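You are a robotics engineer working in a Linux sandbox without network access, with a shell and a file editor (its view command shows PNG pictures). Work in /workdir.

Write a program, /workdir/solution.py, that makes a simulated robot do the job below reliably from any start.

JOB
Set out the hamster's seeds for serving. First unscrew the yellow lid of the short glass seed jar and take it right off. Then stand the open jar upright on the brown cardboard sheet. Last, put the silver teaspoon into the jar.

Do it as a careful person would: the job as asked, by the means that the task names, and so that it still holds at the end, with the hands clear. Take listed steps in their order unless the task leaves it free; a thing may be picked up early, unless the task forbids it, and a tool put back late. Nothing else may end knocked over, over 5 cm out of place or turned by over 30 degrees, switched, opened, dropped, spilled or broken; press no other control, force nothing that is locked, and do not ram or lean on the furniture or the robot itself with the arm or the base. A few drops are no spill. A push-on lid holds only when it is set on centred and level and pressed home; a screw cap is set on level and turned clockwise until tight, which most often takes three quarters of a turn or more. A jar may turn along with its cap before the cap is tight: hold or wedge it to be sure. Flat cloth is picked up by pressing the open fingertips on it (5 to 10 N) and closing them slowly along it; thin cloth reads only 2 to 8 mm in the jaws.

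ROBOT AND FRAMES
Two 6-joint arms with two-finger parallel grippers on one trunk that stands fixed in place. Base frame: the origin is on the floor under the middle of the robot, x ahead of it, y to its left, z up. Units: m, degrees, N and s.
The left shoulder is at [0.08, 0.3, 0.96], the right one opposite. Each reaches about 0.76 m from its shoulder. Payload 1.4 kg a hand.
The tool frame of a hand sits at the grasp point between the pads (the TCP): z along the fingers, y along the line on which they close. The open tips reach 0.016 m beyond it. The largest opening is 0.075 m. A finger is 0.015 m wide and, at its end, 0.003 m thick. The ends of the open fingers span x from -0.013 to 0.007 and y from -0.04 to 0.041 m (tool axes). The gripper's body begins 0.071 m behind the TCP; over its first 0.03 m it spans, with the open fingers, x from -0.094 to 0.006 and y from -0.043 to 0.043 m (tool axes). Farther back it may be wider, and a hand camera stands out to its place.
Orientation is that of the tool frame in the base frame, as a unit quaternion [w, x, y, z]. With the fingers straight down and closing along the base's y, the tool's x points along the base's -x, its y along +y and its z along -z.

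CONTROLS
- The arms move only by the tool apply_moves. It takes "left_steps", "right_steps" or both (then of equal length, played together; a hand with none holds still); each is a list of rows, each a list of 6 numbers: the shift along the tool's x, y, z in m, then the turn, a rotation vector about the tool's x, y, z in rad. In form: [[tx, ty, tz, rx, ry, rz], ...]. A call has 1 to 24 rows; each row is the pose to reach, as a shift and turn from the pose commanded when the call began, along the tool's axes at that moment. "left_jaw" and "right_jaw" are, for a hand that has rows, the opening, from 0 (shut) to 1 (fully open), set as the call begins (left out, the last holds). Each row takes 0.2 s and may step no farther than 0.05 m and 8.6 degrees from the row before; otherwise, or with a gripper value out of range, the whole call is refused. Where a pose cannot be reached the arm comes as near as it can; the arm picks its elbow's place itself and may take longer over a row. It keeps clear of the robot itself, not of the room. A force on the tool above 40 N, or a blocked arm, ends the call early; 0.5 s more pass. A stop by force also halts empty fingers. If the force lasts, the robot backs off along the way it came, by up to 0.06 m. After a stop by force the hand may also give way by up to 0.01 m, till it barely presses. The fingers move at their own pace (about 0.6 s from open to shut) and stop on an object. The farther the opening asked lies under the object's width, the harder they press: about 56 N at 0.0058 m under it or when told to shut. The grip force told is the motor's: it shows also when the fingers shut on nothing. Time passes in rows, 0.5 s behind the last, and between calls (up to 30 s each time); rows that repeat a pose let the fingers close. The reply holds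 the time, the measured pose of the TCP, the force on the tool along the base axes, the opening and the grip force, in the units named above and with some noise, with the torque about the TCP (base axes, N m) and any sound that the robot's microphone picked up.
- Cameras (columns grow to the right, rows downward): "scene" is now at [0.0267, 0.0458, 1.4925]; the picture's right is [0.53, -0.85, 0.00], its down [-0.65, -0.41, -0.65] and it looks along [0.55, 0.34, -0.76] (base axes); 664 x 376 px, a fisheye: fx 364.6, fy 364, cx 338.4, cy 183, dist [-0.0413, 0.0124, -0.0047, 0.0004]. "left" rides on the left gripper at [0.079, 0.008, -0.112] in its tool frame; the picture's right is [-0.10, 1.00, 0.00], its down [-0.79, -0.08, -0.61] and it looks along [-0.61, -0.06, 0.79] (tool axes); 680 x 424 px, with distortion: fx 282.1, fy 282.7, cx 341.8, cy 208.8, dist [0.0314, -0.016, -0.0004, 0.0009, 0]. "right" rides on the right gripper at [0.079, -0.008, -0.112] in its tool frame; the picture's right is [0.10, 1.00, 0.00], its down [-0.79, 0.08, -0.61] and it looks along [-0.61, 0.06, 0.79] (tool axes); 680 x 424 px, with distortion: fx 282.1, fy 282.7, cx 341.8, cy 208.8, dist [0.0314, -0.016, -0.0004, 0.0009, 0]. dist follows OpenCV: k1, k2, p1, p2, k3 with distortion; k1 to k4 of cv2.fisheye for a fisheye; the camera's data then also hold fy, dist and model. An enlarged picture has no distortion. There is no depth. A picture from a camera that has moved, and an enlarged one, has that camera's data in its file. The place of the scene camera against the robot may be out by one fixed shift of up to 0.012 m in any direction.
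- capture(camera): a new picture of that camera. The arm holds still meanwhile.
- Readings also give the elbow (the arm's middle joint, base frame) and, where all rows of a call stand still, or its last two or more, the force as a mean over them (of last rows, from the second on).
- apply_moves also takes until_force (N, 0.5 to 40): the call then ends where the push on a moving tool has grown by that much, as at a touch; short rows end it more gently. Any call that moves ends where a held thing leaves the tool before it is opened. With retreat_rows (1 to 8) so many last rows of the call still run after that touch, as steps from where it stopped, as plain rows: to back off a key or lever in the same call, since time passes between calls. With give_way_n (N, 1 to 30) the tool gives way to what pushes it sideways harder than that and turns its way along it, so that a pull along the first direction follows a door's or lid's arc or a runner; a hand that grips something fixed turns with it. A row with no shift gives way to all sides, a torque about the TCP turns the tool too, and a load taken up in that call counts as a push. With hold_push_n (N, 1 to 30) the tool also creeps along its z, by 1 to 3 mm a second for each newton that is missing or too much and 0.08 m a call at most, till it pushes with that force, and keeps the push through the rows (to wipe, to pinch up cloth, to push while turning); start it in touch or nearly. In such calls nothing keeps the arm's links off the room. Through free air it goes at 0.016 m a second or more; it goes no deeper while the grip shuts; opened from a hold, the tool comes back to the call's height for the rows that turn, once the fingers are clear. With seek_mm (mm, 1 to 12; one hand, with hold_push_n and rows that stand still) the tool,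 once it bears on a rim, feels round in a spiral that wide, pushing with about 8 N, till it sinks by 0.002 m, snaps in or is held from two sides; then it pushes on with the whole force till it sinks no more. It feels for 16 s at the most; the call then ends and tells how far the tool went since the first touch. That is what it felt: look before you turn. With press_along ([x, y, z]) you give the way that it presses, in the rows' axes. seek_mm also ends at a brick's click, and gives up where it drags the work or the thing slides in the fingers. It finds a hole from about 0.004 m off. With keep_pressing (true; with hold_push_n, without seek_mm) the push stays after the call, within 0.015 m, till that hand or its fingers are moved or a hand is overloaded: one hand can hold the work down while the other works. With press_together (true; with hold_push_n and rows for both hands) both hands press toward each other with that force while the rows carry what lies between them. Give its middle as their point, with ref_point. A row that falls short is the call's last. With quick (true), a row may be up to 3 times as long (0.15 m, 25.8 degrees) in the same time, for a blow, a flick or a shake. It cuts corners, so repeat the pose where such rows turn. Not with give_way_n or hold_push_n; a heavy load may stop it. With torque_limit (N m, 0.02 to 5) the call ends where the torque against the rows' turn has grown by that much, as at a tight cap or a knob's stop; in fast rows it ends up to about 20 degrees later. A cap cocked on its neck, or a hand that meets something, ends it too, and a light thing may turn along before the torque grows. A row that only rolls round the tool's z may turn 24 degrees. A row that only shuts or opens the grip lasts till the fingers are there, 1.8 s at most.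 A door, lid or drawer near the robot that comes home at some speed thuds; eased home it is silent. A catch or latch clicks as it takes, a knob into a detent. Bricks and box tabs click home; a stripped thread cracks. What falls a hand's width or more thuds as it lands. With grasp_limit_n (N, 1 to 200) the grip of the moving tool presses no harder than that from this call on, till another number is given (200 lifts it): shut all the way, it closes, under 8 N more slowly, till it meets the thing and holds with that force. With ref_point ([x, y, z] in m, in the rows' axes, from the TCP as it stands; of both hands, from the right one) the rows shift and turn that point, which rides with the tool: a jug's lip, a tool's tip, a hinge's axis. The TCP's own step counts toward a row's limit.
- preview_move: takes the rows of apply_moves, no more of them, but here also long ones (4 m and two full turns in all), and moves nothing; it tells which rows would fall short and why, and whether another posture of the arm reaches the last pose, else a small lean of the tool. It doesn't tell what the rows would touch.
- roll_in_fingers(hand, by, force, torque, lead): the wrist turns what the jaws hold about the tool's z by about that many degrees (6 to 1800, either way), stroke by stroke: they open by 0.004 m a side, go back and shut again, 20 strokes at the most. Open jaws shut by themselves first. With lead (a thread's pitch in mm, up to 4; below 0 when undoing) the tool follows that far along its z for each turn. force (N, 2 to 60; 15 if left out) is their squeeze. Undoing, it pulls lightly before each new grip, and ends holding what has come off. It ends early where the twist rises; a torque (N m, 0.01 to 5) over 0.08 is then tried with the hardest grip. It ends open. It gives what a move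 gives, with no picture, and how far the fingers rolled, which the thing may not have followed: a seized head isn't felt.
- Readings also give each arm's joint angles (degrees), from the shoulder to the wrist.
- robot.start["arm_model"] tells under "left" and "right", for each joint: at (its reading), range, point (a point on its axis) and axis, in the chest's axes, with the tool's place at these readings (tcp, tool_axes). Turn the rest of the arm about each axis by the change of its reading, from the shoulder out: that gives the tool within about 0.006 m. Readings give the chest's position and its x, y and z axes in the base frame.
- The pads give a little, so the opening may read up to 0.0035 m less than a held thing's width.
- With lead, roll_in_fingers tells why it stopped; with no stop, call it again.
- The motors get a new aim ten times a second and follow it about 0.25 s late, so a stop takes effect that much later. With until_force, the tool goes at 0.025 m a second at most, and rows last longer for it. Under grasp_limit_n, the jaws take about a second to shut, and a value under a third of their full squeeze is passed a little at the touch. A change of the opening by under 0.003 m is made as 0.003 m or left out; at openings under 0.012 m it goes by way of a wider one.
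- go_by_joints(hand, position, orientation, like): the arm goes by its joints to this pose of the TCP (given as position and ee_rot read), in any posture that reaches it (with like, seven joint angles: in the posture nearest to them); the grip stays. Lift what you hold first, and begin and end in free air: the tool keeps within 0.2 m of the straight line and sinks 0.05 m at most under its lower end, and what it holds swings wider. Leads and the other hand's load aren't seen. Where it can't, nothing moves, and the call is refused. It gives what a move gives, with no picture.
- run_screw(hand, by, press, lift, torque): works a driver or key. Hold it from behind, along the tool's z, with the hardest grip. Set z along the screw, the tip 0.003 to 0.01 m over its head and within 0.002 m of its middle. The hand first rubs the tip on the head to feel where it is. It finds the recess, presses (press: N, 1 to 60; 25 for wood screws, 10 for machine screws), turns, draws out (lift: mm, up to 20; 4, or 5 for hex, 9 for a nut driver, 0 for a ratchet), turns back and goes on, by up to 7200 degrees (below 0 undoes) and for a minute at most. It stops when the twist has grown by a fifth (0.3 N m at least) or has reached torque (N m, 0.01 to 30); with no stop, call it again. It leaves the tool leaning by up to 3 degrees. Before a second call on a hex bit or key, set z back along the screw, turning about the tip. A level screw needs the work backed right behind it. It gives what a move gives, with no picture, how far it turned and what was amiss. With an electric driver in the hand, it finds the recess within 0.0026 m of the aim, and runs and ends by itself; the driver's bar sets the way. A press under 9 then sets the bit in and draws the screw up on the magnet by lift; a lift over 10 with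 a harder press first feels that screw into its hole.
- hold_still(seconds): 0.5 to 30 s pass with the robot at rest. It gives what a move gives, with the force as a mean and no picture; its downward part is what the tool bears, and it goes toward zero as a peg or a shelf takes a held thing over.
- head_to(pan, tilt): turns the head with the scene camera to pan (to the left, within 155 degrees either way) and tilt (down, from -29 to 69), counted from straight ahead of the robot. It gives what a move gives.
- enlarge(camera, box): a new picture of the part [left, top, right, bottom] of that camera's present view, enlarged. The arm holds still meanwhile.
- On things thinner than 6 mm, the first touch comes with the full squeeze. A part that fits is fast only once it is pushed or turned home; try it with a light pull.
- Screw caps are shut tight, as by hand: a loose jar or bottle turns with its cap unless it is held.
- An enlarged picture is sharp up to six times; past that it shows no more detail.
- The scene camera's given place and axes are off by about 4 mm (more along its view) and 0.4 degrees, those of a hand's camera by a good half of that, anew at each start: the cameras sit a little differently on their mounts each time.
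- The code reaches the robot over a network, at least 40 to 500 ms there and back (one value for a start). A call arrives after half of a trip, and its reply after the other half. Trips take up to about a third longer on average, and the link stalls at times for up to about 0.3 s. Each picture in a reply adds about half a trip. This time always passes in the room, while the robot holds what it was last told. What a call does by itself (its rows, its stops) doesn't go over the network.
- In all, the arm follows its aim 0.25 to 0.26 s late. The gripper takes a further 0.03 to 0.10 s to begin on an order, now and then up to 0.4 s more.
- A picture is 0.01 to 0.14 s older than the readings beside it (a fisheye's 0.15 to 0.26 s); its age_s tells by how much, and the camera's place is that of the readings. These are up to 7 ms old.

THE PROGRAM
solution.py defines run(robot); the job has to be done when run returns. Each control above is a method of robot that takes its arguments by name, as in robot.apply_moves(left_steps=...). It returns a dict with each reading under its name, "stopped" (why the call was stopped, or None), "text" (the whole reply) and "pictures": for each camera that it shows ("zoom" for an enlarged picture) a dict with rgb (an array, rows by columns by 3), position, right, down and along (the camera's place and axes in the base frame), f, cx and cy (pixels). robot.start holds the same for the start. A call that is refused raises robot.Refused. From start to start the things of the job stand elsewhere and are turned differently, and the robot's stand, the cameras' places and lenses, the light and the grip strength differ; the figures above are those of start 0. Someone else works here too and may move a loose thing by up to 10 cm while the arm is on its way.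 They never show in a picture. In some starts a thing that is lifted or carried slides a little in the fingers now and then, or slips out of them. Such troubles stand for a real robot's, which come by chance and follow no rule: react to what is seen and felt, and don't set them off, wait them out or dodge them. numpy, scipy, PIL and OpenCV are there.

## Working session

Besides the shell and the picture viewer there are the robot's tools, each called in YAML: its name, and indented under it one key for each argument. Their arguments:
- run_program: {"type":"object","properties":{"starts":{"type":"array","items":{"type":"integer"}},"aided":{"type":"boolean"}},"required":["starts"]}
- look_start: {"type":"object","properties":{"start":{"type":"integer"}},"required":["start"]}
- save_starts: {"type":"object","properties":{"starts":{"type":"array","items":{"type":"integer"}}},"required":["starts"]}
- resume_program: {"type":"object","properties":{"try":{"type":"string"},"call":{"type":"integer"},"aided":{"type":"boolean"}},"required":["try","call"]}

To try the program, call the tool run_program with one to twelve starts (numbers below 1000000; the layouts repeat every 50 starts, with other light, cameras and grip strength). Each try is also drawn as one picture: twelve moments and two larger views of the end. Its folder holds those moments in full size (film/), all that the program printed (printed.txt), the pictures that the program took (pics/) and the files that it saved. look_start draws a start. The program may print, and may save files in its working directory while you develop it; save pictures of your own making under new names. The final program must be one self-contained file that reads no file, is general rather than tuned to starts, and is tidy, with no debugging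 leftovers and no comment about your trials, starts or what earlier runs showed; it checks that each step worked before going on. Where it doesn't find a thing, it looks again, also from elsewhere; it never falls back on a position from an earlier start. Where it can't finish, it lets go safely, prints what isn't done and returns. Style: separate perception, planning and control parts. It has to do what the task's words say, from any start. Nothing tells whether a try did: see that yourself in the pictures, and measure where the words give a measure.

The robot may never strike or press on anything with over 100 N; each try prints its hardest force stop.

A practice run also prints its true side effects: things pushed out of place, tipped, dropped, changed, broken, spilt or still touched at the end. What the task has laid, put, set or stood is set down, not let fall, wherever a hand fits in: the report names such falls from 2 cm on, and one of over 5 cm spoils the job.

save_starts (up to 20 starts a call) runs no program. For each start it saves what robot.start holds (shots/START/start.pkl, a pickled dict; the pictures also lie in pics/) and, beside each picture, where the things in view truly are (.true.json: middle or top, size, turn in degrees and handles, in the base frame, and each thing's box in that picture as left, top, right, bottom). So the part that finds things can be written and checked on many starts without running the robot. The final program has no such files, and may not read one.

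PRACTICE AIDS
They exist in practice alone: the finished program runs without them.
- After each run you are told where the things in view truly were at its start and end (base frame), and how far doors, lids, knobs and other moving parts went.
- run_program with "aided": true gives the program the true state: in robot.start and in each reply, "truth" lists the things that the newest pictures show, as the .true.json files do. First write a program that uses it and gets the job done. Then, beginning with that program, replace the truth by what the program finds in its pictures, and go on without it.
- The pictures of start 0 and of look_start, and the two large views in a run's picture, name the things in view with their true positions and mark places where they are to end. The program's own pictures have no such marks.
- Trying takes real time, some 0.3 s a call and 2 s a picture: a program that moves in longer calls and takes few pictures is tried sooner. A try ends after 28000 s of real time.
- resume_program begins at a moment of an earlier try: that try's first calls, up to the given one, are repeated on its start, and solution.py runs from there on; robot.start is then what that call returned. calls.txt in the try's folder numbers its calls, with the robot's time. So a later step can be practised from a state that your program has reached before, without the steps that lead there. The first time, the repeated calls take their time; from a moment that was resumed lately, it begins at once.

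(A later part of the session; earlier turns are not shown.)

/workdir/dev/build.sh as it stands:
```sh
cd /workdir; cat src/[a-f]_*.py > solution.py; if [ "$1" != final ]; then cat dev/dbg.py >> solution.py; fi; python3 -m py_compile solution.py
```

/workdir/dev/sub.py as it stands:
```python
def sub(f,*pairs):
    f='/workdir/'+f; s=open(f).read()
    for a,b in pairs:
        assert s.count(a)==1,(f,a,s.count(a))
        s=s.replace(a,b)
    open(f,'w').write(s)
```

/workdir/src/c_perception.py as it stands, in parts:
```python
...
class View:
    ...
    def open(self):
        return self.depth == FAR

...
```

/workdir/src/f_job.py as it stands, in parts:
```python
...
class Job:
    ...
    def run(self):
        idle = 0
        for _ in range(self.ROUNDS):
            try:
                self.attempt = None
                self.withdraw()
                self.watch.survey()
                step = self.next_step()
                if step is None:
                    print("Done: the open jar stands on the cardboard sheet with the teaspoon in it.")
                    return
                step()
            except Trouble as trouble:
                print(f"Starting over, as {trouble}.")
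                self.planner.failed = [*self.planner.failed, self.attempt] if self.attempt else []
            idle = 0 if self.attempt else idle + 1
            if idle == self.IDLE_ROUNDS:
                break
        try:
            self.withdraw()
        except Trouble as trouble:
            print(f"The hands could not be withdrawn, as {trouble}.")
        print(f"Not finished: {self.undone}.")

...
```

run_program:
  starts: [200,201,202,203,204,205,206,207,208,209,210,211]
  aided: true

```text
start 200: the program ran to its end; ended at 363 s after 227 calls; force stops 0; side effects: none; picture: runs/035_start200/film.png
truly, at the start (base frame, m): seed jar middle [0.601, -0.068, 0.799], turned -46.0 degrees; cardboard offcut middle [0.539, 0.235, 0.752], turned 58.0 degrees; teaspoon middle [0.49, 0.062, 0.757], turned 117.0 degrees; seed jar lid middle [0.601, -0.068, 0.844], turned -46.0 degrees; lantern switch middle [0.712, 0.27, 0.798], turned to -11.0 degrees (shut -11.0, open 11.0); speed dial middle [0.712, 0.363, 0.802], turned to 0.0 degrees (shut -120.0, open 120.0); water dish middle [0.7, 0.18, 0.765], turned -90.0 degrees; lap reset button middle [0.764, 0.284, 0.814], slid to -0.0 (shut 0.0, open 0.002); sponge middle [0.7, 0.07, 0.766]
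truly, at the end (base frame, m): seed jar middle [0.551, 0.23, 0.803], turned -9.0 degrees; cardboard offcut middle [0.539, 0.235, 0.752], turned 58.0 degrees; teaspoon middle [0.556, 0.238, 0.83], turned -80.0 degrees
truly, parts that move: lantern switch turns from -11 (shut) to 11 (open) degrees: -11 at the start, -11 to -11 on the way, -11 at the end; speed dial turns from -120 (shut) to 120 (open) degrees: 0 at the start, 0 to 0 on the way, 0 at the end; lap reset button slides from 0 (shut) to 2 (open) mm: -0 at the start, -0 to -0 on the way, -0 at the end; spray bottle trigger turns from 0 (shut) to 20 (open) degrees: -0 at the start, -0 to -0 on the way, -0 at the end; direction lever turns from -24 (shut) to 24 (open) degrees: -24 at the start, -24 to -24 on the way, -24 at the end; belt switch turns from -11 (shut) to 11 (open) degrees: -11 at the start, -11 to -11 on the way, -11 at the end
Done: the open jar stands on the cardboard sheet with the teaspoon in it.

start 201: the program ran to its end; ended at 476 s after 260 calls; force stops 0; side effects: none; picture: runs/035_start201/film.png
truly, at the start (base frame, m): seed jar middle [0.437, -0.096, 0.799], turned 16.0 degrees; cardboard offcut middle [0.481, 0.274, 0.752], turned -9.0 degrees; teaspoon middle [0.538, -0.015, 0.757], turned -172.0 degrees; seed jar lid middle [0.437, -0.096, 0.844], turned 16.0 degrees; lantern switch middle [0.712, 0.27, 0.798], turned to -11.0 degrees (shut -11.0, open 11.0); speed dial middle [0.712, 0.363, 0.802], turned to 0.0 degrees (shut -120.0, open 120.0); water dish middle [0.7, 0.18, 0.765], turned -90.0 degrees; lap reset button middle [0.764, 0.284, 0.814], slid to -0.0 (shut 0.0, open 0.002); sponge middle [0.7, 0.07, 0.766]
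truly, at the end (base frame, m): seed jar middle [0.486, 0.275, 0.803], turned 70.0 degrees; cardboard offcut middle [0.481, 0.274, 0.752], turned -9.0 degrees; teaspoon middle [0.486, 0.286, 0.832], turned -84.0 degrees
truly, parts that move: lantern switch turns from -11 (shut) to 11 (open) degrees: -11 at the start, -11 to -11 on the way, -11 at the end; speed dial turns from -120 (shut) to 120 (open) degrees: 0 at the start, 0 to 0 on the way, 0 at the end; lap reset button slides from 0 (shut) to 2 (open) mm: -0 at the start, -0 to -0 on the way, -0 at the end; spray bottle trigger turns from 0 (shut) to 20 (open) degrees: -0 at the start, -0 to -0 on the way, -0 at the end; direction lever turns from -24 (shut) to 24 (open) degrees: -24 at the start, -24 to -24 on the way, -24 at the end; belt switch turns from -11 (shut) to 11 (open) degrees: -11 at the start, -11 to -11 on the way, -11 at the end
Starting over, as the left arm was stopped: stopped in row 10 (left hand): the held thing left the tool; the commanded pose is now the measured one.
Starting over, as the spoon slipped out of the left hand.
Done: the open jar stands on the cardboard sheet with the teaspoon in it.

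start 202: the program ran to its end; ended at 359 s after 215 calls; force stops 0; side effects: none; picture: runs/035_start202/film.png
truly, at the start (base frame, m): seed jar middle [0.618, -0.142, 0.799], turned -81.0 degrees; cardboard offcut middle [0.566, 0.234, 0.752], turned -45.0 degrees; teaspoon middle [0.478, -0.008, 0.757], turned 113.0 degrees; seed jar lid middle [0.618, -0.142, 0.844], turned -81.0 degrees; direction lever middle [0.754, 0.261, 0.814], turned to -24.0 degrees (shut -24.0, open 24.0); speed dial middle [0.762, 0.313, 0.802], turned to 0.0 degrees (shut -120.0, open 120.0); belt switch middle [0.762, 0.368, 0.798], turned to -11.0 degrees (shut -11.0, open 11.0); lantern switch middle [0.762, 0.22, 0.798], turned to -11.0 degrees (shut -11.0, open 11.0); water dish middle [0.75, 0.13, 0.765], turned -90.0 degrees; lap reset button middle [0.814, 0.234, 0.814], slid to -0.0 (shut 0.0, open 0.002)
truly, at the end (base frame, m): seed jar middle [0.57, 0.236, 0.803], turned -42.0 degrees; cardboard offcut middle [0.566, 0.234, 0.752], turned -45.0 degrees; teaspoon middle [0.578, 0.244, 0.831], turned -130.0 degrees
truly, parts that move: direction lever turns from -24 (shut) to 24 (open) degrees: -24 at the start, -24 to -24 on the way, -24 at the end; speed dial turns from -120 (shut) to 120 (open) degrees: 0 at the start, 0 to 0 on the way, 0 at the end; belt switch turns from -11 (shut) to 11 (open) degrees: -11 at the start, -11 to -11 on the way, -11 at the end; lantern switch turns from -11 (shut) to 11 (open) degrees: -11 at the start, -11 to -11 on the way, -11 at the end; lap reset button slides from 0 (shut) to 2 (open) mm: -0 at the start, -0 to -0 on the way, -0 at the end; spray bottle trigger turns from 0 (shut) to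 20 (open) degrees: -0 at the start, -0 to -0 on the way, -0 at the end
Done: the open jar stands on the cardboard sheet with the teaspoon in it.

start 203: the program ran to its end; ended at 349 s after 230 calls; force stops 0; side effects: none; picture: runs/035_start203/film.png
truly, at the start (base frame, m): seed jar middle [0.588, -0.108, 0.799], turned 161.0 degrees; cardboard offcut middle [0.487, 0.227, 0.752], turned 118.0 degrees; teaspoon middle [0.475, 0.063, 0.757], turned -135.0 degrees; seed jar lid middle [0.588, -0.108, 0.844], turned 161.0 degrees; direction lever middle [0.704, 0.261, 0.814], turned to -24.0 degrees (shut -24.0, open 24.0); speed dial middle [0.712, 0.313, 0.802], turned to 0.0 degrees (shut -120.0, open 120.0); belt switch middle [0.712, 0.368, 0.798], turned to -11.0 degrees (shut -11.0, open 11.0); lantern switch middle [0.712, 0.22, 0.798], turned to -11.0 degrees (shut -11.0, open 11.0); water dish middle [0.7, 0.13, 0.765], turned -90.0 degrees; lap reset button middle [0.764, 0.234, 0.814], slid to -0.0 (shut 0.0, open 0.002); sponge middle [0.7, 0.02, 0.766]
truly, at the end (base frame, m): seed jar middle [0.493, 0.231, 0.803], turned -147.0 degrees; cardboard offcut middle [0.487, 0.227, 0.752], turned 118.0 degrees; teaspoon middle [0.502, 0.224, 0.833], turned 160.0 degrees
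truly, parts that move: direction lever turns from -24 (shut) to 24 (open) degrees: -24 at the start, -24 to -24 on the way, -24 at the end; speed dial turns from -120 (shut) to 120 (open) degrees: 0 at the start, 0 to 0 on the way, 0 at the end; belt switch turns from -11 (shut) to 11 (open) degrees: -11 at the start, -11 to -11 on the way, -11 at the end; lantern switch turns from -11 (shut) to 11 (open) degrees: -11 at the start, -11 to -11 on the way, -11 at the end; lap reset button slides from 0 (shut) to 2 (open) mm: -0 at the start, -0 to -0 on the way, -0 at the end; spray bottle trigger turns from 0 (shut) to 20 (open) degrees: -0 at the start, -0 to -0 on the way, -0 at the end
Starting over, as the jar has slid in the fingers.
Done: the open jar stands on the cardboard sheet with the teaspoon in it.

start 204: the program ran to its end; ended at 379 s after 216 calls; force stops 0; side effects: none; picture: runs/035_start204/film.png
truly, at the start (base frame, m): seed jar middle [0.492, -0.077, 0.799], turned 94.0 degrees; cardboard offcut middle [0.504, 0.111, 0.752], turned 126.0 degrees; teaspoon middle [0.642, -0.047, 0.757], turned -156.0 degrees; seed jar lid middle [0.492, -0.077, 0.844], turned 94.0 degrees; direction lever middle [0.754, 0.311, 0.814], turned to -24.0 degrees (shut -24.0, open 24.0); lantern switch middle [0.762, 0.27, 0.798], turned to -11.0 degrees (shut -11.0, open 11.0); speed dial middle [0.762, 0.363, 0.802], turned to 0.0 degrees (shut -120.0, open 120.0); belt switch middle [0.762, 0.418, 0.798], turned to -11.0 degrees (shut -11.0, open 11.0); water dish middle [0.75, 0.18, 0.765], turned -90.0 degrees; lap reset button middle [0.814, 0.284, 0.814], slid to -0.0 (shut 0.0, open 0.002); sponge middle [0.75, 0.07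, 0.766]
truly, at the end (base frame, m): seed jar middle [0.507, 0.11, 0.803], turned 115.0 degrees; cardboard offcut middle [0.504, 0.111, 0.752], turned 126.0 degrees; teaspoon middle [0.51, 0.12, 0.836], turned -118.0 degrees
truly, parts that move: direction lever turns from -24 (shut) to 24 (open) degrees: -24 at the start, -24 to -24 on the way, -24 at the end; lantern switch turns from -11 (shut) to 11 (open) degrees: -11 at the start, -11 to -11 on the way, -11 at the end; speed dial turns from -120 (shut) to 120 (open) degrees: 0 at the start, 0 to 0 on the way, 0 at the end; belt switch turns from -11 (shut) to 11 (open) degrees: -11 at the start, -11 to -11 on the way, -11 at the end; lap reset button slides from 0 (shut) to 2 (open) mm: -0 at the start, -0 to -0 on the way, -0 at the end; spray bottle trigger turns from 0 (shut) to 20 (open) degrees: -0 at the start, -0 to -0 on the way, -0 at the end
Done: the open jar stands on the cardboard sheet with the teaspoon in it.

start 205: the program ran to its end; ended at 314 s after 188 calls; force stops 0; side effects: none; picture: runs/035_start205/film.png
truly, at the start (base frame, m): seed jar middle [0.473, -0.101, 0.799], turned -133.0 degrees; cardboard offcut middle [0.536, 0.173, 0.752], turned 19.0 degrees; teaspoon middle [0.542, 0.026, 0.757], turned 8.0 degrees; seed jar lid middle [0.473, -0.101, 0.844], turned -133.0 degrees; lantern switch middle [0.712, 0.27, 0.798], turned to -11.0 degrees (shut -11.0, open 11.0); speed dial middle [0.712, 0.363, 0.802], turned to 0.0 degrees (shut -120.0, open 120.0); water dish middle [0.7, 0.18, 0.765], turned -90.0 degrees; lap reset button middle [0.764, 0.284, 0.814], slid to -0.0 (shut 0.0, open 0.002); sponge middle [0.7, 0.07, 0.766]
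truly, at the end (base frame, m): seed jar middle [0.538, 0.172, 0.803], turned -120.0 degrees; cardboard offcut middle [0.536, 0.173, 0.752], turned 19.0 degrees; teaspoon middle [0.544, 0.162, 0.831], turned 132.0 degrees
truly, parts that move: lantern switch turns from -11 (shut) to 11 (open) degrees: -11 at the start, -11 to -11 on the way, -11 at the end; speed dial turns from -120 (shut) to 120 (open) degrees: 0 at the start, 0 to 0 on the way, 0 at the end; lap reset button slides from 0 (shut) to 2 (open) mm: -0 at the start, -0 to -0 on the way, -0 at the end; spray bottle trigger turns from 0 (shut) to 20 (open) degrees: -0 at the start, -0 to -0 on the way, -0 at the end; direction lever turns from -24 (shut) to 24 (open) degrees: -24 at the start, -24 to -24 on the way, -24 at the end; belt switch turns from -11 (shut) to 11 (open) degrees: -11 at the start, -11 to -11 on the way, -11 at the end
Starting over, as the jar slipped out of the left hand.
Starting over, as the spoon is not where it was.
Done: the open jar stands on the cardboard sheet with the teaspoon in it.

start 206: the program ran to its end; ended at 448 s after 237 calls; force stops 0; side effects: none; picture: runs/035_start206/film.png
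truly, at the start (base frame, m): seed jar middle [0.62, -0.109, 0.799], turned 13.0 degrees; cardboard offcut middle [0.508, 0.114, 0.752], turned 104.0 degrees; teaspoon middle [0.5, -0.054, 0.757], turned -59.0 degrees; seed jar lid middle [0.62, -0.109, 0.844], turned 13.0 degrees; direction lever middle [0.754, 0.261, 0.814], turned to -24.0 degrees (shut -24.0, open 24.0); speed dial middle [0.762, 0.313, 0.802], turned to 0.0 degrees (shut -120.0, open 120.0); belt switch middle [0.762, 0.368, 0.798], turned to -11.0 degrees (shut -11.0, open 11.0); lantern switch middle [0.762, 0.22, 0.798], turned to -11.0 degrees (shut -11.0, open 11.0); water dish middle [0.75, 0.13, 0.765], turned -90.0 degrees; lap reset button middle [0.814, 0.234, 0.814], slid to -0.0 (shut 0.0, open 0.002)
truly, at the end (base frame, m): seed jar middle [0.513, 0.115, 0.803], turned 38.0 degrees; cardboard offcut middle [0.508, 0.114, 0.752], turned 104.0 degrees; teaspoon middle [0.513, 0.102, 0.831], turned 102.0 degrees
truly, parts that move: direction lever turns from -24 (shut) to 24 (open) degrees: -24 at the start, -24 to -24 on the way, -24 at the end; speed dial turns from -120 (shut) to 120 (open) degrees: 0 at the start, 0 to 0 on the way, 0 at the end; belt switch turns from -11 (shut) to 11 (open) degrees: -11 at the start, -11 to -11 on the way, -11 at the end; lantern switch turns from -11 (shut) to 11 (open) degrees: -11 at the start, -11 to -11 on the way, -11 at the end; lap reset button slides from 0 (shut) to 2 (open) mm: -0 at the start, -0 to -0 on the way, -0 at the end; spray bottle trigger turns from 0 (shut) to 20 (open) degrees: -0 at the start, -0 to -0 on the way, -0 at the end
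Done: the open jar stands on the cardboard sheet with the teaspoon in it.

start 207: the program ran to its end; ended at 315 s after 199 calls; force stops 0; side effects: none; picture: runs/035_start207/film.png
truly, at the start (base frame, m): seed jar middle [0.398, -0.063, 0.799], turned 118.0 degrees; cardboard offcut middle [0.497, 0.162, 0.752], turned 16.0 degrees; teaspoon middle [0.485, -0.071, 0.757], turned -102.0 degrees; seed jar lid middle [0.398, -0.063, 0.844], turned 118.0 degrees; direction lever middle [0.654, 0.261, 0.814], turned to -24.0 degrees (shut -24.0, open 24.0); speed dial middle [0.662, 0.313, 0.802], turned to 0.0 degrees (shut -120.0, open 120.0); lantern switch middle [0.662, 0.22, 0.798], turned to -11.0 degrees (shut -11.0, open 11.0); water dish middle [0.65, 0.13, 0.765], turned -90.0 degrees; lap reset button middle [0.714, 0.234, 0.814], slid to -0.0 (shut 0.0, open 0.002); sponge middle [0.65, 0.02, 0.766]; dusting brush middle [0.83, 0.302, 0.831], turned -91.0 degrees; brush pot middle [0.83, 0.32, 0.793], turned -90.0 degrees; red mini plate middle [0.747, 0.571, 0.808], turned -82.0 degrees
truly, at the end (base frame, m): seed jar middle [0.496, 0.163, 0.803], turned 132.0 degrees; cardboard offcut middle [0.497, 0.162, 0.752], turned 16.0 degrees; teaspoon middle [0.492, 0.148, 0.832], turned 80.0 degrees; seed jar lid middle [0.393, -0.139, 0.757], turned 33.0 degrees; belt switch middle [0.662, 0.368, 0.798], turned to -11.0 degrees (shut -11.0, open 11.0); speed dial middle [0.662, 0.313, 0.802], turned to 0.0 degrees (shut -120.0, open 120.0); direction lever middle [0.654, 0.261, 0.814], turned to -24.0 degrees (shut -24.0, open 24.0)
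truly, parts that move: direction lever turns from -24 (shut) to 24 (open) degrees: -24 at the start, -24 to -24 on the way, -24 at the end; speed dial turns from -120 (shut) to 120 (open) degrees: 0 at the start, 0 to 0 on the way, 0 at the end; lantern switch turns from -11 (shut) to 11 (open) degrees: -11 at the start, -11 to -11 on the way, -11 at the end; lap reset button slides from 0 (shut) to 2 (open) mm: -0 at the start, -0 to -0 on the way, -0 at the end; belt switch turns from -11 (shut) to 11 (open) degrees: -11 at the start, -11 to -11 on the way, -11 at the end; spray bottle trigger turns from 0 (shut) to 20 (open) degrees: -0 at the start, -0 to -0 on the way, -0 at the end
Done: the open jar stands on the cardboard sheet with the teaspoon in it.

start 208: the program ran to its end; ended at 347 s after 215 calls; force stops 0; side effects: none; picture: runs/035_start208/film.png
truly, at the start (base frame, m): seed jar middle [0.655, -0.148, 0.799], turned -116.0 degrees; cardboard offcut middle [0.56, 0.091, 0.752], turned -141.0 degrees; teaspoon middle [0.519, -0.08, 0.757], turned -45.0 degrees; seed jar lid middle [0.655, -0.148, 0.844], turned -116.0 degrees; direction lever middle [0.754, 0.261, 0.814], turned to -24.0 degrees (shut -24.0, open 24.0); speed dial middle [0.762, 0.313, 0.802], turned to 0.0 degrees (shut -120.0, open 120.0); belt switch middle [0.762, 0.368, 0.798], turned to -11.0 degrees (shut -11.0, open 11.0); lantern switch middle [0.762, 0.22, 0.798], turned to -11.0 degrees (shut -11.0, open 11.0); water dish middle [0.75, 0.13, 0.765], turned -90.0 degrees; lap reset button middle [0.814, 0.234, 0.814], slid to -0.0 (shut 0.0, open 0.002)
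truly, at the end (base frame, m): seed jar middle [0.564, 0.094, 0.803], turned -90.0 degrees; cardboard offcut middle [0.56, 0.091, 0.752], turned -141.0 degrees; teaspoon middle [0.558, 0.096, 0.837], turned -74.0 degrees
truly, parts that move: direction lever turns from -24 (shut) to 24 (open) degrees: -24 at the start, -24 to -24 on the way, -24 at the end; speed dial turns from -120 (shut) to 120 (open) degrees: 0 at the start, 0 to 0 on the way, 0 at the end; belt switch turns from -11 (shut) to 11 (open) degrees: -11 at the start, -11 to -11 on the way, -11 at the end; lantern switch turns from -11 (shut) to 11 (open) degrees: -11 at the start, -11 to -11 on the way, -11 at the end; lap reset button slides from 0 (shut) to 2 (open) mm: -0 at the start, -0 to -0 on the way, -0 at the end; spray bottle trigger turns from 0 (shut) to 20 (open) degrees: -0 at the start, -0 to -0 on the way, -0 at the end
Starting over, as the left hand missed the spoon.
Done: the open jar stands on the cardboard sheet with the teaspoon in it.

start 209: the program ran to its end; ended at 315 s after 199 calls; force stops 0; side effects: none; picture: runs/035_start209/film.png
truly, at the start (base frame, m): seed jar middle [0.524, -0.132, 0.799], turned 173.0 degrees; cardboard offcut middle [0.467, 0.171, 0.752], turned 64.0 degrees; teaspoon middle [0.483, 0.02, 0.757], turned -137.0 degrees; seed jar lid middle [0.524, -0.132, 0.844], turned 173.0 degrees; direction lever middle [0.704, 0.261, 0.814], turned to -24.0 degrees (shut -24.0, open 24.0); speed dial middle [0.712, 0.313, 0.802], turned to 0.0 degrees (shut -120.0, open 120.0); belt switch middle [0.712, 0.368, 0.798], turned to -11.0 degrees (shut -11.0, open 11.0); lantern switch middle [0.712, 0.22, 0.798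], turned to -11.0 degrees (shut -11.0, open 11.0); water dish middle [0.7, 0.13, 0.765], turned -90.0 degrees; lap reset button middle [0.764, 0.234, 0.814], slid to -0.0 (shut 0.0, open 0.002); sponge middle [0.7, 0.02, 0.766]
truly, at the end (base frame, m): seed jar middle [0.465, 0.175, 0.803], turned -152.0 degrees; cardboard offcut middle [0.467, 0.171, 0.752], turned 64.0 degrees; teaspoon middle [0.462, 0.188, 0.83], turned -75.0 degrees
truly, parts that move: direction lever turns from -24 (shut) to 24 (open) degrees: -24 at the start, -24 to -24 on the way, -24 at the end; speed dial turns from -120 (shut) to 120 (open) degrees: 0 at the start, 0 to 0 on the way, 0 at the end; belt switch turns from -11 (shut) to 11 (open) degrees: -11 at the start, -11 to -11 on the way, -11 at the end; lantern switch turns from -11 (shut) to 11 (open) degrees: -11 at the start, -11 to -11 on the way, -11 at the end; lap reset button slides from 0 (shut) to 2 (open) mm: -0 at the start, -0 to -0 on the way, -0 at the end; spray bottle trigger turns from 0 (shut) to 20 (open) degrees: -0 at the start, -0 to -0 on the way, -0 at the end
Done: the open jar stands on the cardboard sheet with the teaspoon in it.

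start 210: the program ran to its end; ended at 305 s after 193 calls; force stops 0; side effects: none; picture: runs/035_start210/film.png
truly, at the start (base frame, m): seed jar middle [0.617, -0.085, 0.799], turned -78.0 degrees; cardboard offcut middle [0.455, 0.163, 0.752], turned 20.0 degrees; teaspoon middle [0.408, -0.047, 0.757], turned -99.0 degrees; seed jar lid middle [0.617, -0.085, 0.844], turned -78.0 degrees; speed dial middle [0.712, 0.313, 0.802], turned to 0.0 degrees (shut -120.0, open 120.0); belt switch middle [0.712, 0.368, 0.798], turned to -11.0 degrees (shut -11.0, open 11.0); lantern switch middle [0.712, 0.22, 0.798], turned to -11.0 degrees (shut -11.0, open 11.0); water dish middle [0.7, 0.13, 0.765], turned -90.0 degrees; lap reset button middle [0.764, 0.234, 0.814], slid to -0.0 (shut 0.0, open 0.002); sponge middle [0.7, 0.02, 0.766]
truly, at the end (base frame, m): seed jar middle [0.457, 0.165, 0.803], turned -50.0 degrees; cardboard offcut middle [0.455, 0.163, 0.752], turned 20.0 degrees; teaspoon middle [0.452, 0.174, 0.828], turned -59.0 degrees
truly, parts that move: speed dial turns from -120 (shut) to 120 (open) degrees: 0 at the start, 0 to 0 on the way, 0 at the end; belt switch turns from -11 (shut) to 11 (open) degrees: -11 at the start, -11 to -11 on the way, -11 at the end; lantern switch turns from -11 (shut) to 11 (open) degrees: -11 at the start, -11 to -11 on the way, -11 at the end; lap reset button slides from 0 (shut) to 2 (open) mm: -0 at the start, -0 to -0 on the way, -0 at the end; spray bottle trigger turns from 0 (shut) to 20 (open) degrees: -0 at the start, -0 to -0 on the way, -0 at the end; direction lever turns from -24 (shut) to 24 (open) degrees: -24 at the start, -24 to -24 on the way, -24 at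 the end
Done: the open jar stands on the cardboard sheet with the teaspoon in it.

start 211: the program ran to its end; ended at 296 s after 182 calls; force stops 0; side effects: none; picture: runs/035_start211/film.png
truly, at the start (base frame, m): seed jar middle [0.487, -0.029, 0.799], turned -83.0 degrees; cardboard offcut middle [0.432, 0.252, 0.752], turned -5.0 degrees; teaspoon middle [0.476, 0.056, 0.757], turned 16.0 degrees; seed jar lid middle [0.487, -0.029, 0.844], turned -83.0 degrees; direction lever middle [0.704, 0.311, 0.814], turned to -24.0 degrees (shut -24.0, open 24.0); lantern switch middle [0.712, 0.27, 0.798], turned to -11.0 degrees (shut -11.0, open 11.0); speed dial middle [0.712, 0.363, 0.802], turned to 0.0 degrees (shut -120.0, open 120.0); water dish middle [0.7, 0.18, 0.765], turned -90.0 degrees; lap reset button middle [0.764, 0.284, 0.814], slid to -0.0 (shut 0.0, open 0.002); sponge middle [0.7, 0.07, 0.766]
truly, at the end (base frame, m): seed jar middle [0.442, 0.251, 0.803], turned -51.0 degrees; cardboard offcut middle [0.432, 0.252, 0.752], turned -5.0 degrees; teaspoon middle [0.449, 0.241, 0.83], turned 131.0 degrees
truly, parts that move: direction lever turns from -24 (shut) to 24 (open) degrees: -24 at the start, -24 to -24 on the way, -24 at the end; lantern switch turns from -11 (shut) to 11 (open) degrees: -11 at the start, -11 to -11 on the way, -11 at the end; speed dial turns from -120 (shut) to 120 (open) degrees: 0 at the start, 0 to 0 on the way, 0 at the end; lap reset button slides from 0 (shut) to 2 (open) mm: -0 at the start, -0 to -0 on the way, -0 at the end; belt switch turns from -11 (shut) to 11 (open) degrees: -11 at the start, -11 to -11 on the way, -11 at the end
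Done: the open jar stands on the cardboard sheet with the teaspoon in it.
```

```bash
cd /workdir; grep -B8 -A10 -m1 '^!! .*was stopped' runs/035_start201/log.txt | sed 's/ T[-0-9.]* / /' | cut -c1-170; echo; grep -B12 -m1 '^!! .*missed the spoon' runs/035_start208/log.txt | sed 's/ T[-0-9.]* / /' | cut -c1-150
```

```text
 #89 170s L=5 p[422 -78 814] d[-2 5 -6] h-46 F[0 0 -5] w65.1 jar[425 -83 810]y19t3  
 #90 172s L=4 p[426 -84 828] d[-2 5 -6] h-46 F[0 0 -4] w65.1 jar[430 -88 825]y18t1  
settled 2 near0.004 [-2 2 -3] a0.9
-> slide_of_jar 0.0
 #92 175s L=10 p[437 -9 831] d[-3 5 -5] h-37 F[3 -3 -2] w65.1 jar[441 -14 828]y28t1  
-> slide_of_jar 0.00038144613712228116
 #94 179s L=10 p[454 64 841] d[-3 4 -4] h-28 F[-3 0 2] w49.0 jar[453 62 800]y40t1 stopped in row 10 (left hand): the held thing left the tool; the commanded pose is now t
note jar [458 62] y0 score 1.00 err[5 -0] y40
!! move_jar the left arm was stopped: stopped in row 10 (left hand): the held thing left the tool; the commanded pose is now the measured one
== withdraw
 #95 180s L=5 p[458 61 841] d[-3 4 -4] h-28 F[-3 2 5] w49.0 jar[456 61 801]y41t4  
 #96 182s L=5 p[462 61 841] d[-3 4 -5] h-27 F[-4 2 5] w48.8 jar[458 60 801]y41t6  
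!! lower the jar slipped out of the left hand
== release
 #97 184s L=2 L_jaw=1.0 gl=200.0 p[454 65 823] d[-3 4 -4] h-27 F[-1 1 1] w74.7 jar[453 60 799]y41t0  
 #98 186s L=8 p[397 96 862] d[-3 4 -3] h-27 F[3 -2 -2] w74.7 jar[453 60 799]y41t0  
 #99 191s L=20 p[266 422 950] d[-2 1 1] h0 F[-3 -2 -2] w74.7 jar[453 60 799]y41t0  
== survey
note jar [452 64] y0 score 0.98 err[-1 4] y41

 #164 258s L=5 p[467 -40 859] d[-2 -12 8] h-45 F[-8 5 0] w75.0 spoon[519 -80 757]y-45t0  
spoon#165 left score 0.94 spoon[512 -86] err[-7 -6] y314 moved[2 -1] hand[-1 1 -1]
 #166 259s L=2 L_jaw=0.53 gl=200.0 p[466 -39 855] d[-3 -12 7] h-45 F[-5 4 -1] w40.0 spoon[519 -80 757]y-45t0  
 #167 261s L=6 p[483 -55 790] d[-4 -11 10] h-45 F[0 0 2] w40.0 spoon[590 -123 757]y-42t5  
spoon#168 left score 0.40 spoon[512 -86] err[-78 37] y314 moved[0 0] hand[0 0 0]
 #169 262s L=2 p[481 -54 787] d[-4 -11 10] h-46 F[-2 0 1] w40.0 spoon[590 -123 757]y-42t5  
 #170 264s L=5 p[482 -56 777] d[-4 -11 10] h-46 F[-4 2 3] w40.0 spoon[590 -123 757]y-42t5  
 #171 266s L=4 p[481 -56 768] d[-4 -11 10] h-46 F[-1 0 2] w40.0 spoon[590 -123 757]y-42t5  
 #172 267s L=3 p[482 -55 768] d[-4 -11 10] h-46 F[-6 2 3] w39.9 spoon[590 -123 757]y-42t5  
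 #173 268s L=3 p[483 -56 768] d[-4 -11 10] h-46 F[-5 5 8] w40.0 spoon[590 -123 757]y-42t5  
-> lower True
 #174 271s L=2 L_jaw=0.0 gl=20.0 p[486 -59 768] d[-4 -11 10] h-46 F[-4 3 4] w0.0 spoon[590 -123 757]y-42t5  
!! take_spoon the left hand missed the spoon
```

View /workdir/runs/035_start201/film.png

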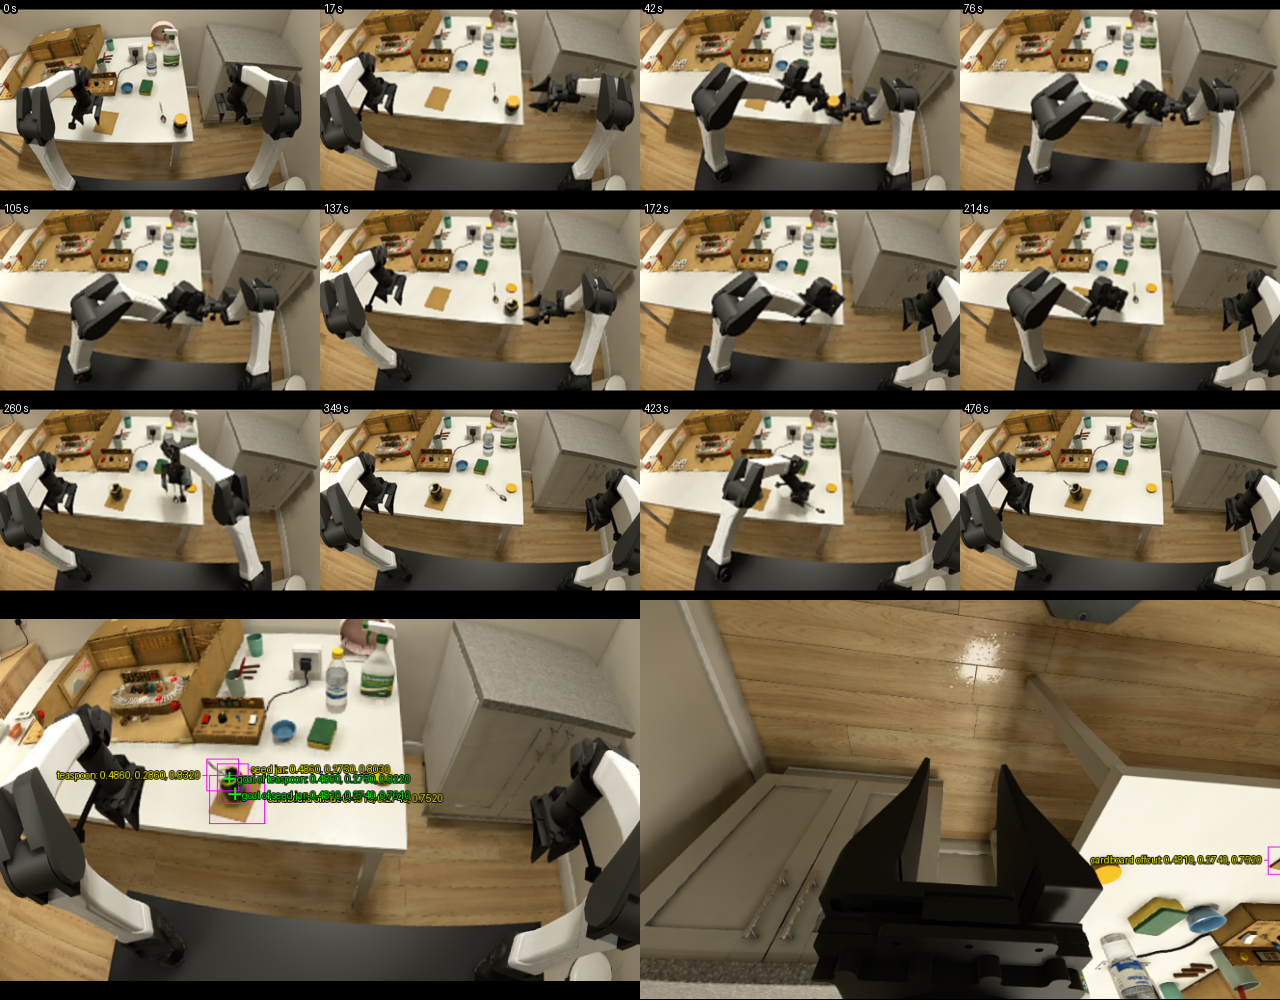

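```bash
cd /workdir; python3 - <<'EOF'
exec(open('dev/sub.py').read())
sub('src/f_job.py',
("""                self.planner.failed = [*self.planner.failed, self.attempt] if self.attempt else []
""","""                self.planner.failed = [*self.planner.failed, self.attempt] if self.attempt else []
            except (ValueError, cv2.error) as error:
                print(f"Starting over, as a measurement could not be worked out: {error}")
"""))
EOF
sh dev/build.sh; sed -n 1,60p src/a_geometry.py
```

```text
"""Open the seed jar, stand it on the cardboard sheet and put the teaspoon into it."""
import contextlib
import copy
import functools
import heapq
import itertools
from collections import namedtuple

import cv2
import numpy as np
from scipy import ndimage
from scipy.spatial.transform import Rotation, Slerp

# Sizes of the things of the job (m); heights count from the surface they stand on.
JAR_RADIUS, JAR_HEIGHT, JAR_WAIST = 0.033, 0.098, 0.055
LID_RADIUS, LID_BOTTOM, LID_TOP = 0.028, 0.086, 0.101
COLLAR_RADIUS, COLLAR_HEIGHT = 0.026, 0.0835  # the yellow ring that stays on the jar's neck
SHEET_SIZE, SHEET_THICKNESS = np.array([0.132, 0.106]), 0.004
SPOON_PROFILE = np.array([  # place along the spoon, half width, height
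    (-0.069, 0.003, 0.003), (-0.05, 0.0045, 0.002), (-0.035, 0.004, 0.0045), (-0.02, 0.003, 0.0075),
    (0.0, 0.0022, 0.0115), (0.022, 0.002, 0.0125), (0.028, 0.008, 0.011), (0.036, 0.013, 0.01),
    (0.046, 0.0145, 0.0095), (0.058, 0.0118, 0.009), (0.069, 0.004, 0.0085)])
BOWL, SPOON_TIP = np.array([0.046, 0.0, 0.007]), np.array([0.069, 0.0, 0.0085])
SPOON_ENDS = np.array([(-0.045, 0.0, 0.007), BOWL])
USUAL_TABLE_HEIGHT = 0.75
JAW_SPAN = 0.075
HANDS = ("left", "right")
UP = np.array([0.0, 0.0, 1.0])


class Trouble(Exception):
    """A step could not be done."""


# ======================================================================= geometry

Pose = namedtuple("Pose", "p R")


def turn(vector):
    return cv2.Rodrigues(np.asarray(vector, float))[0]


def turn_vector(matrix):
    return Rotation.from_matrix(matrix).as_rotvec()


def about(axis, degrees):
    return turn(np.eye(3)["xyz".index(axis)] * np.radians(degrees))


def unit(v):
    return v / (np.linalg.norm(v, axis=-1, keepdims=True) + 1e-12)


def level(heading):
    """Horizontal unit vector(s) for a heading in degrees."""
    a = np.radians(heading)
    return np.stack([np.cos(a), np.sin(a), 0 * a], -1)
```

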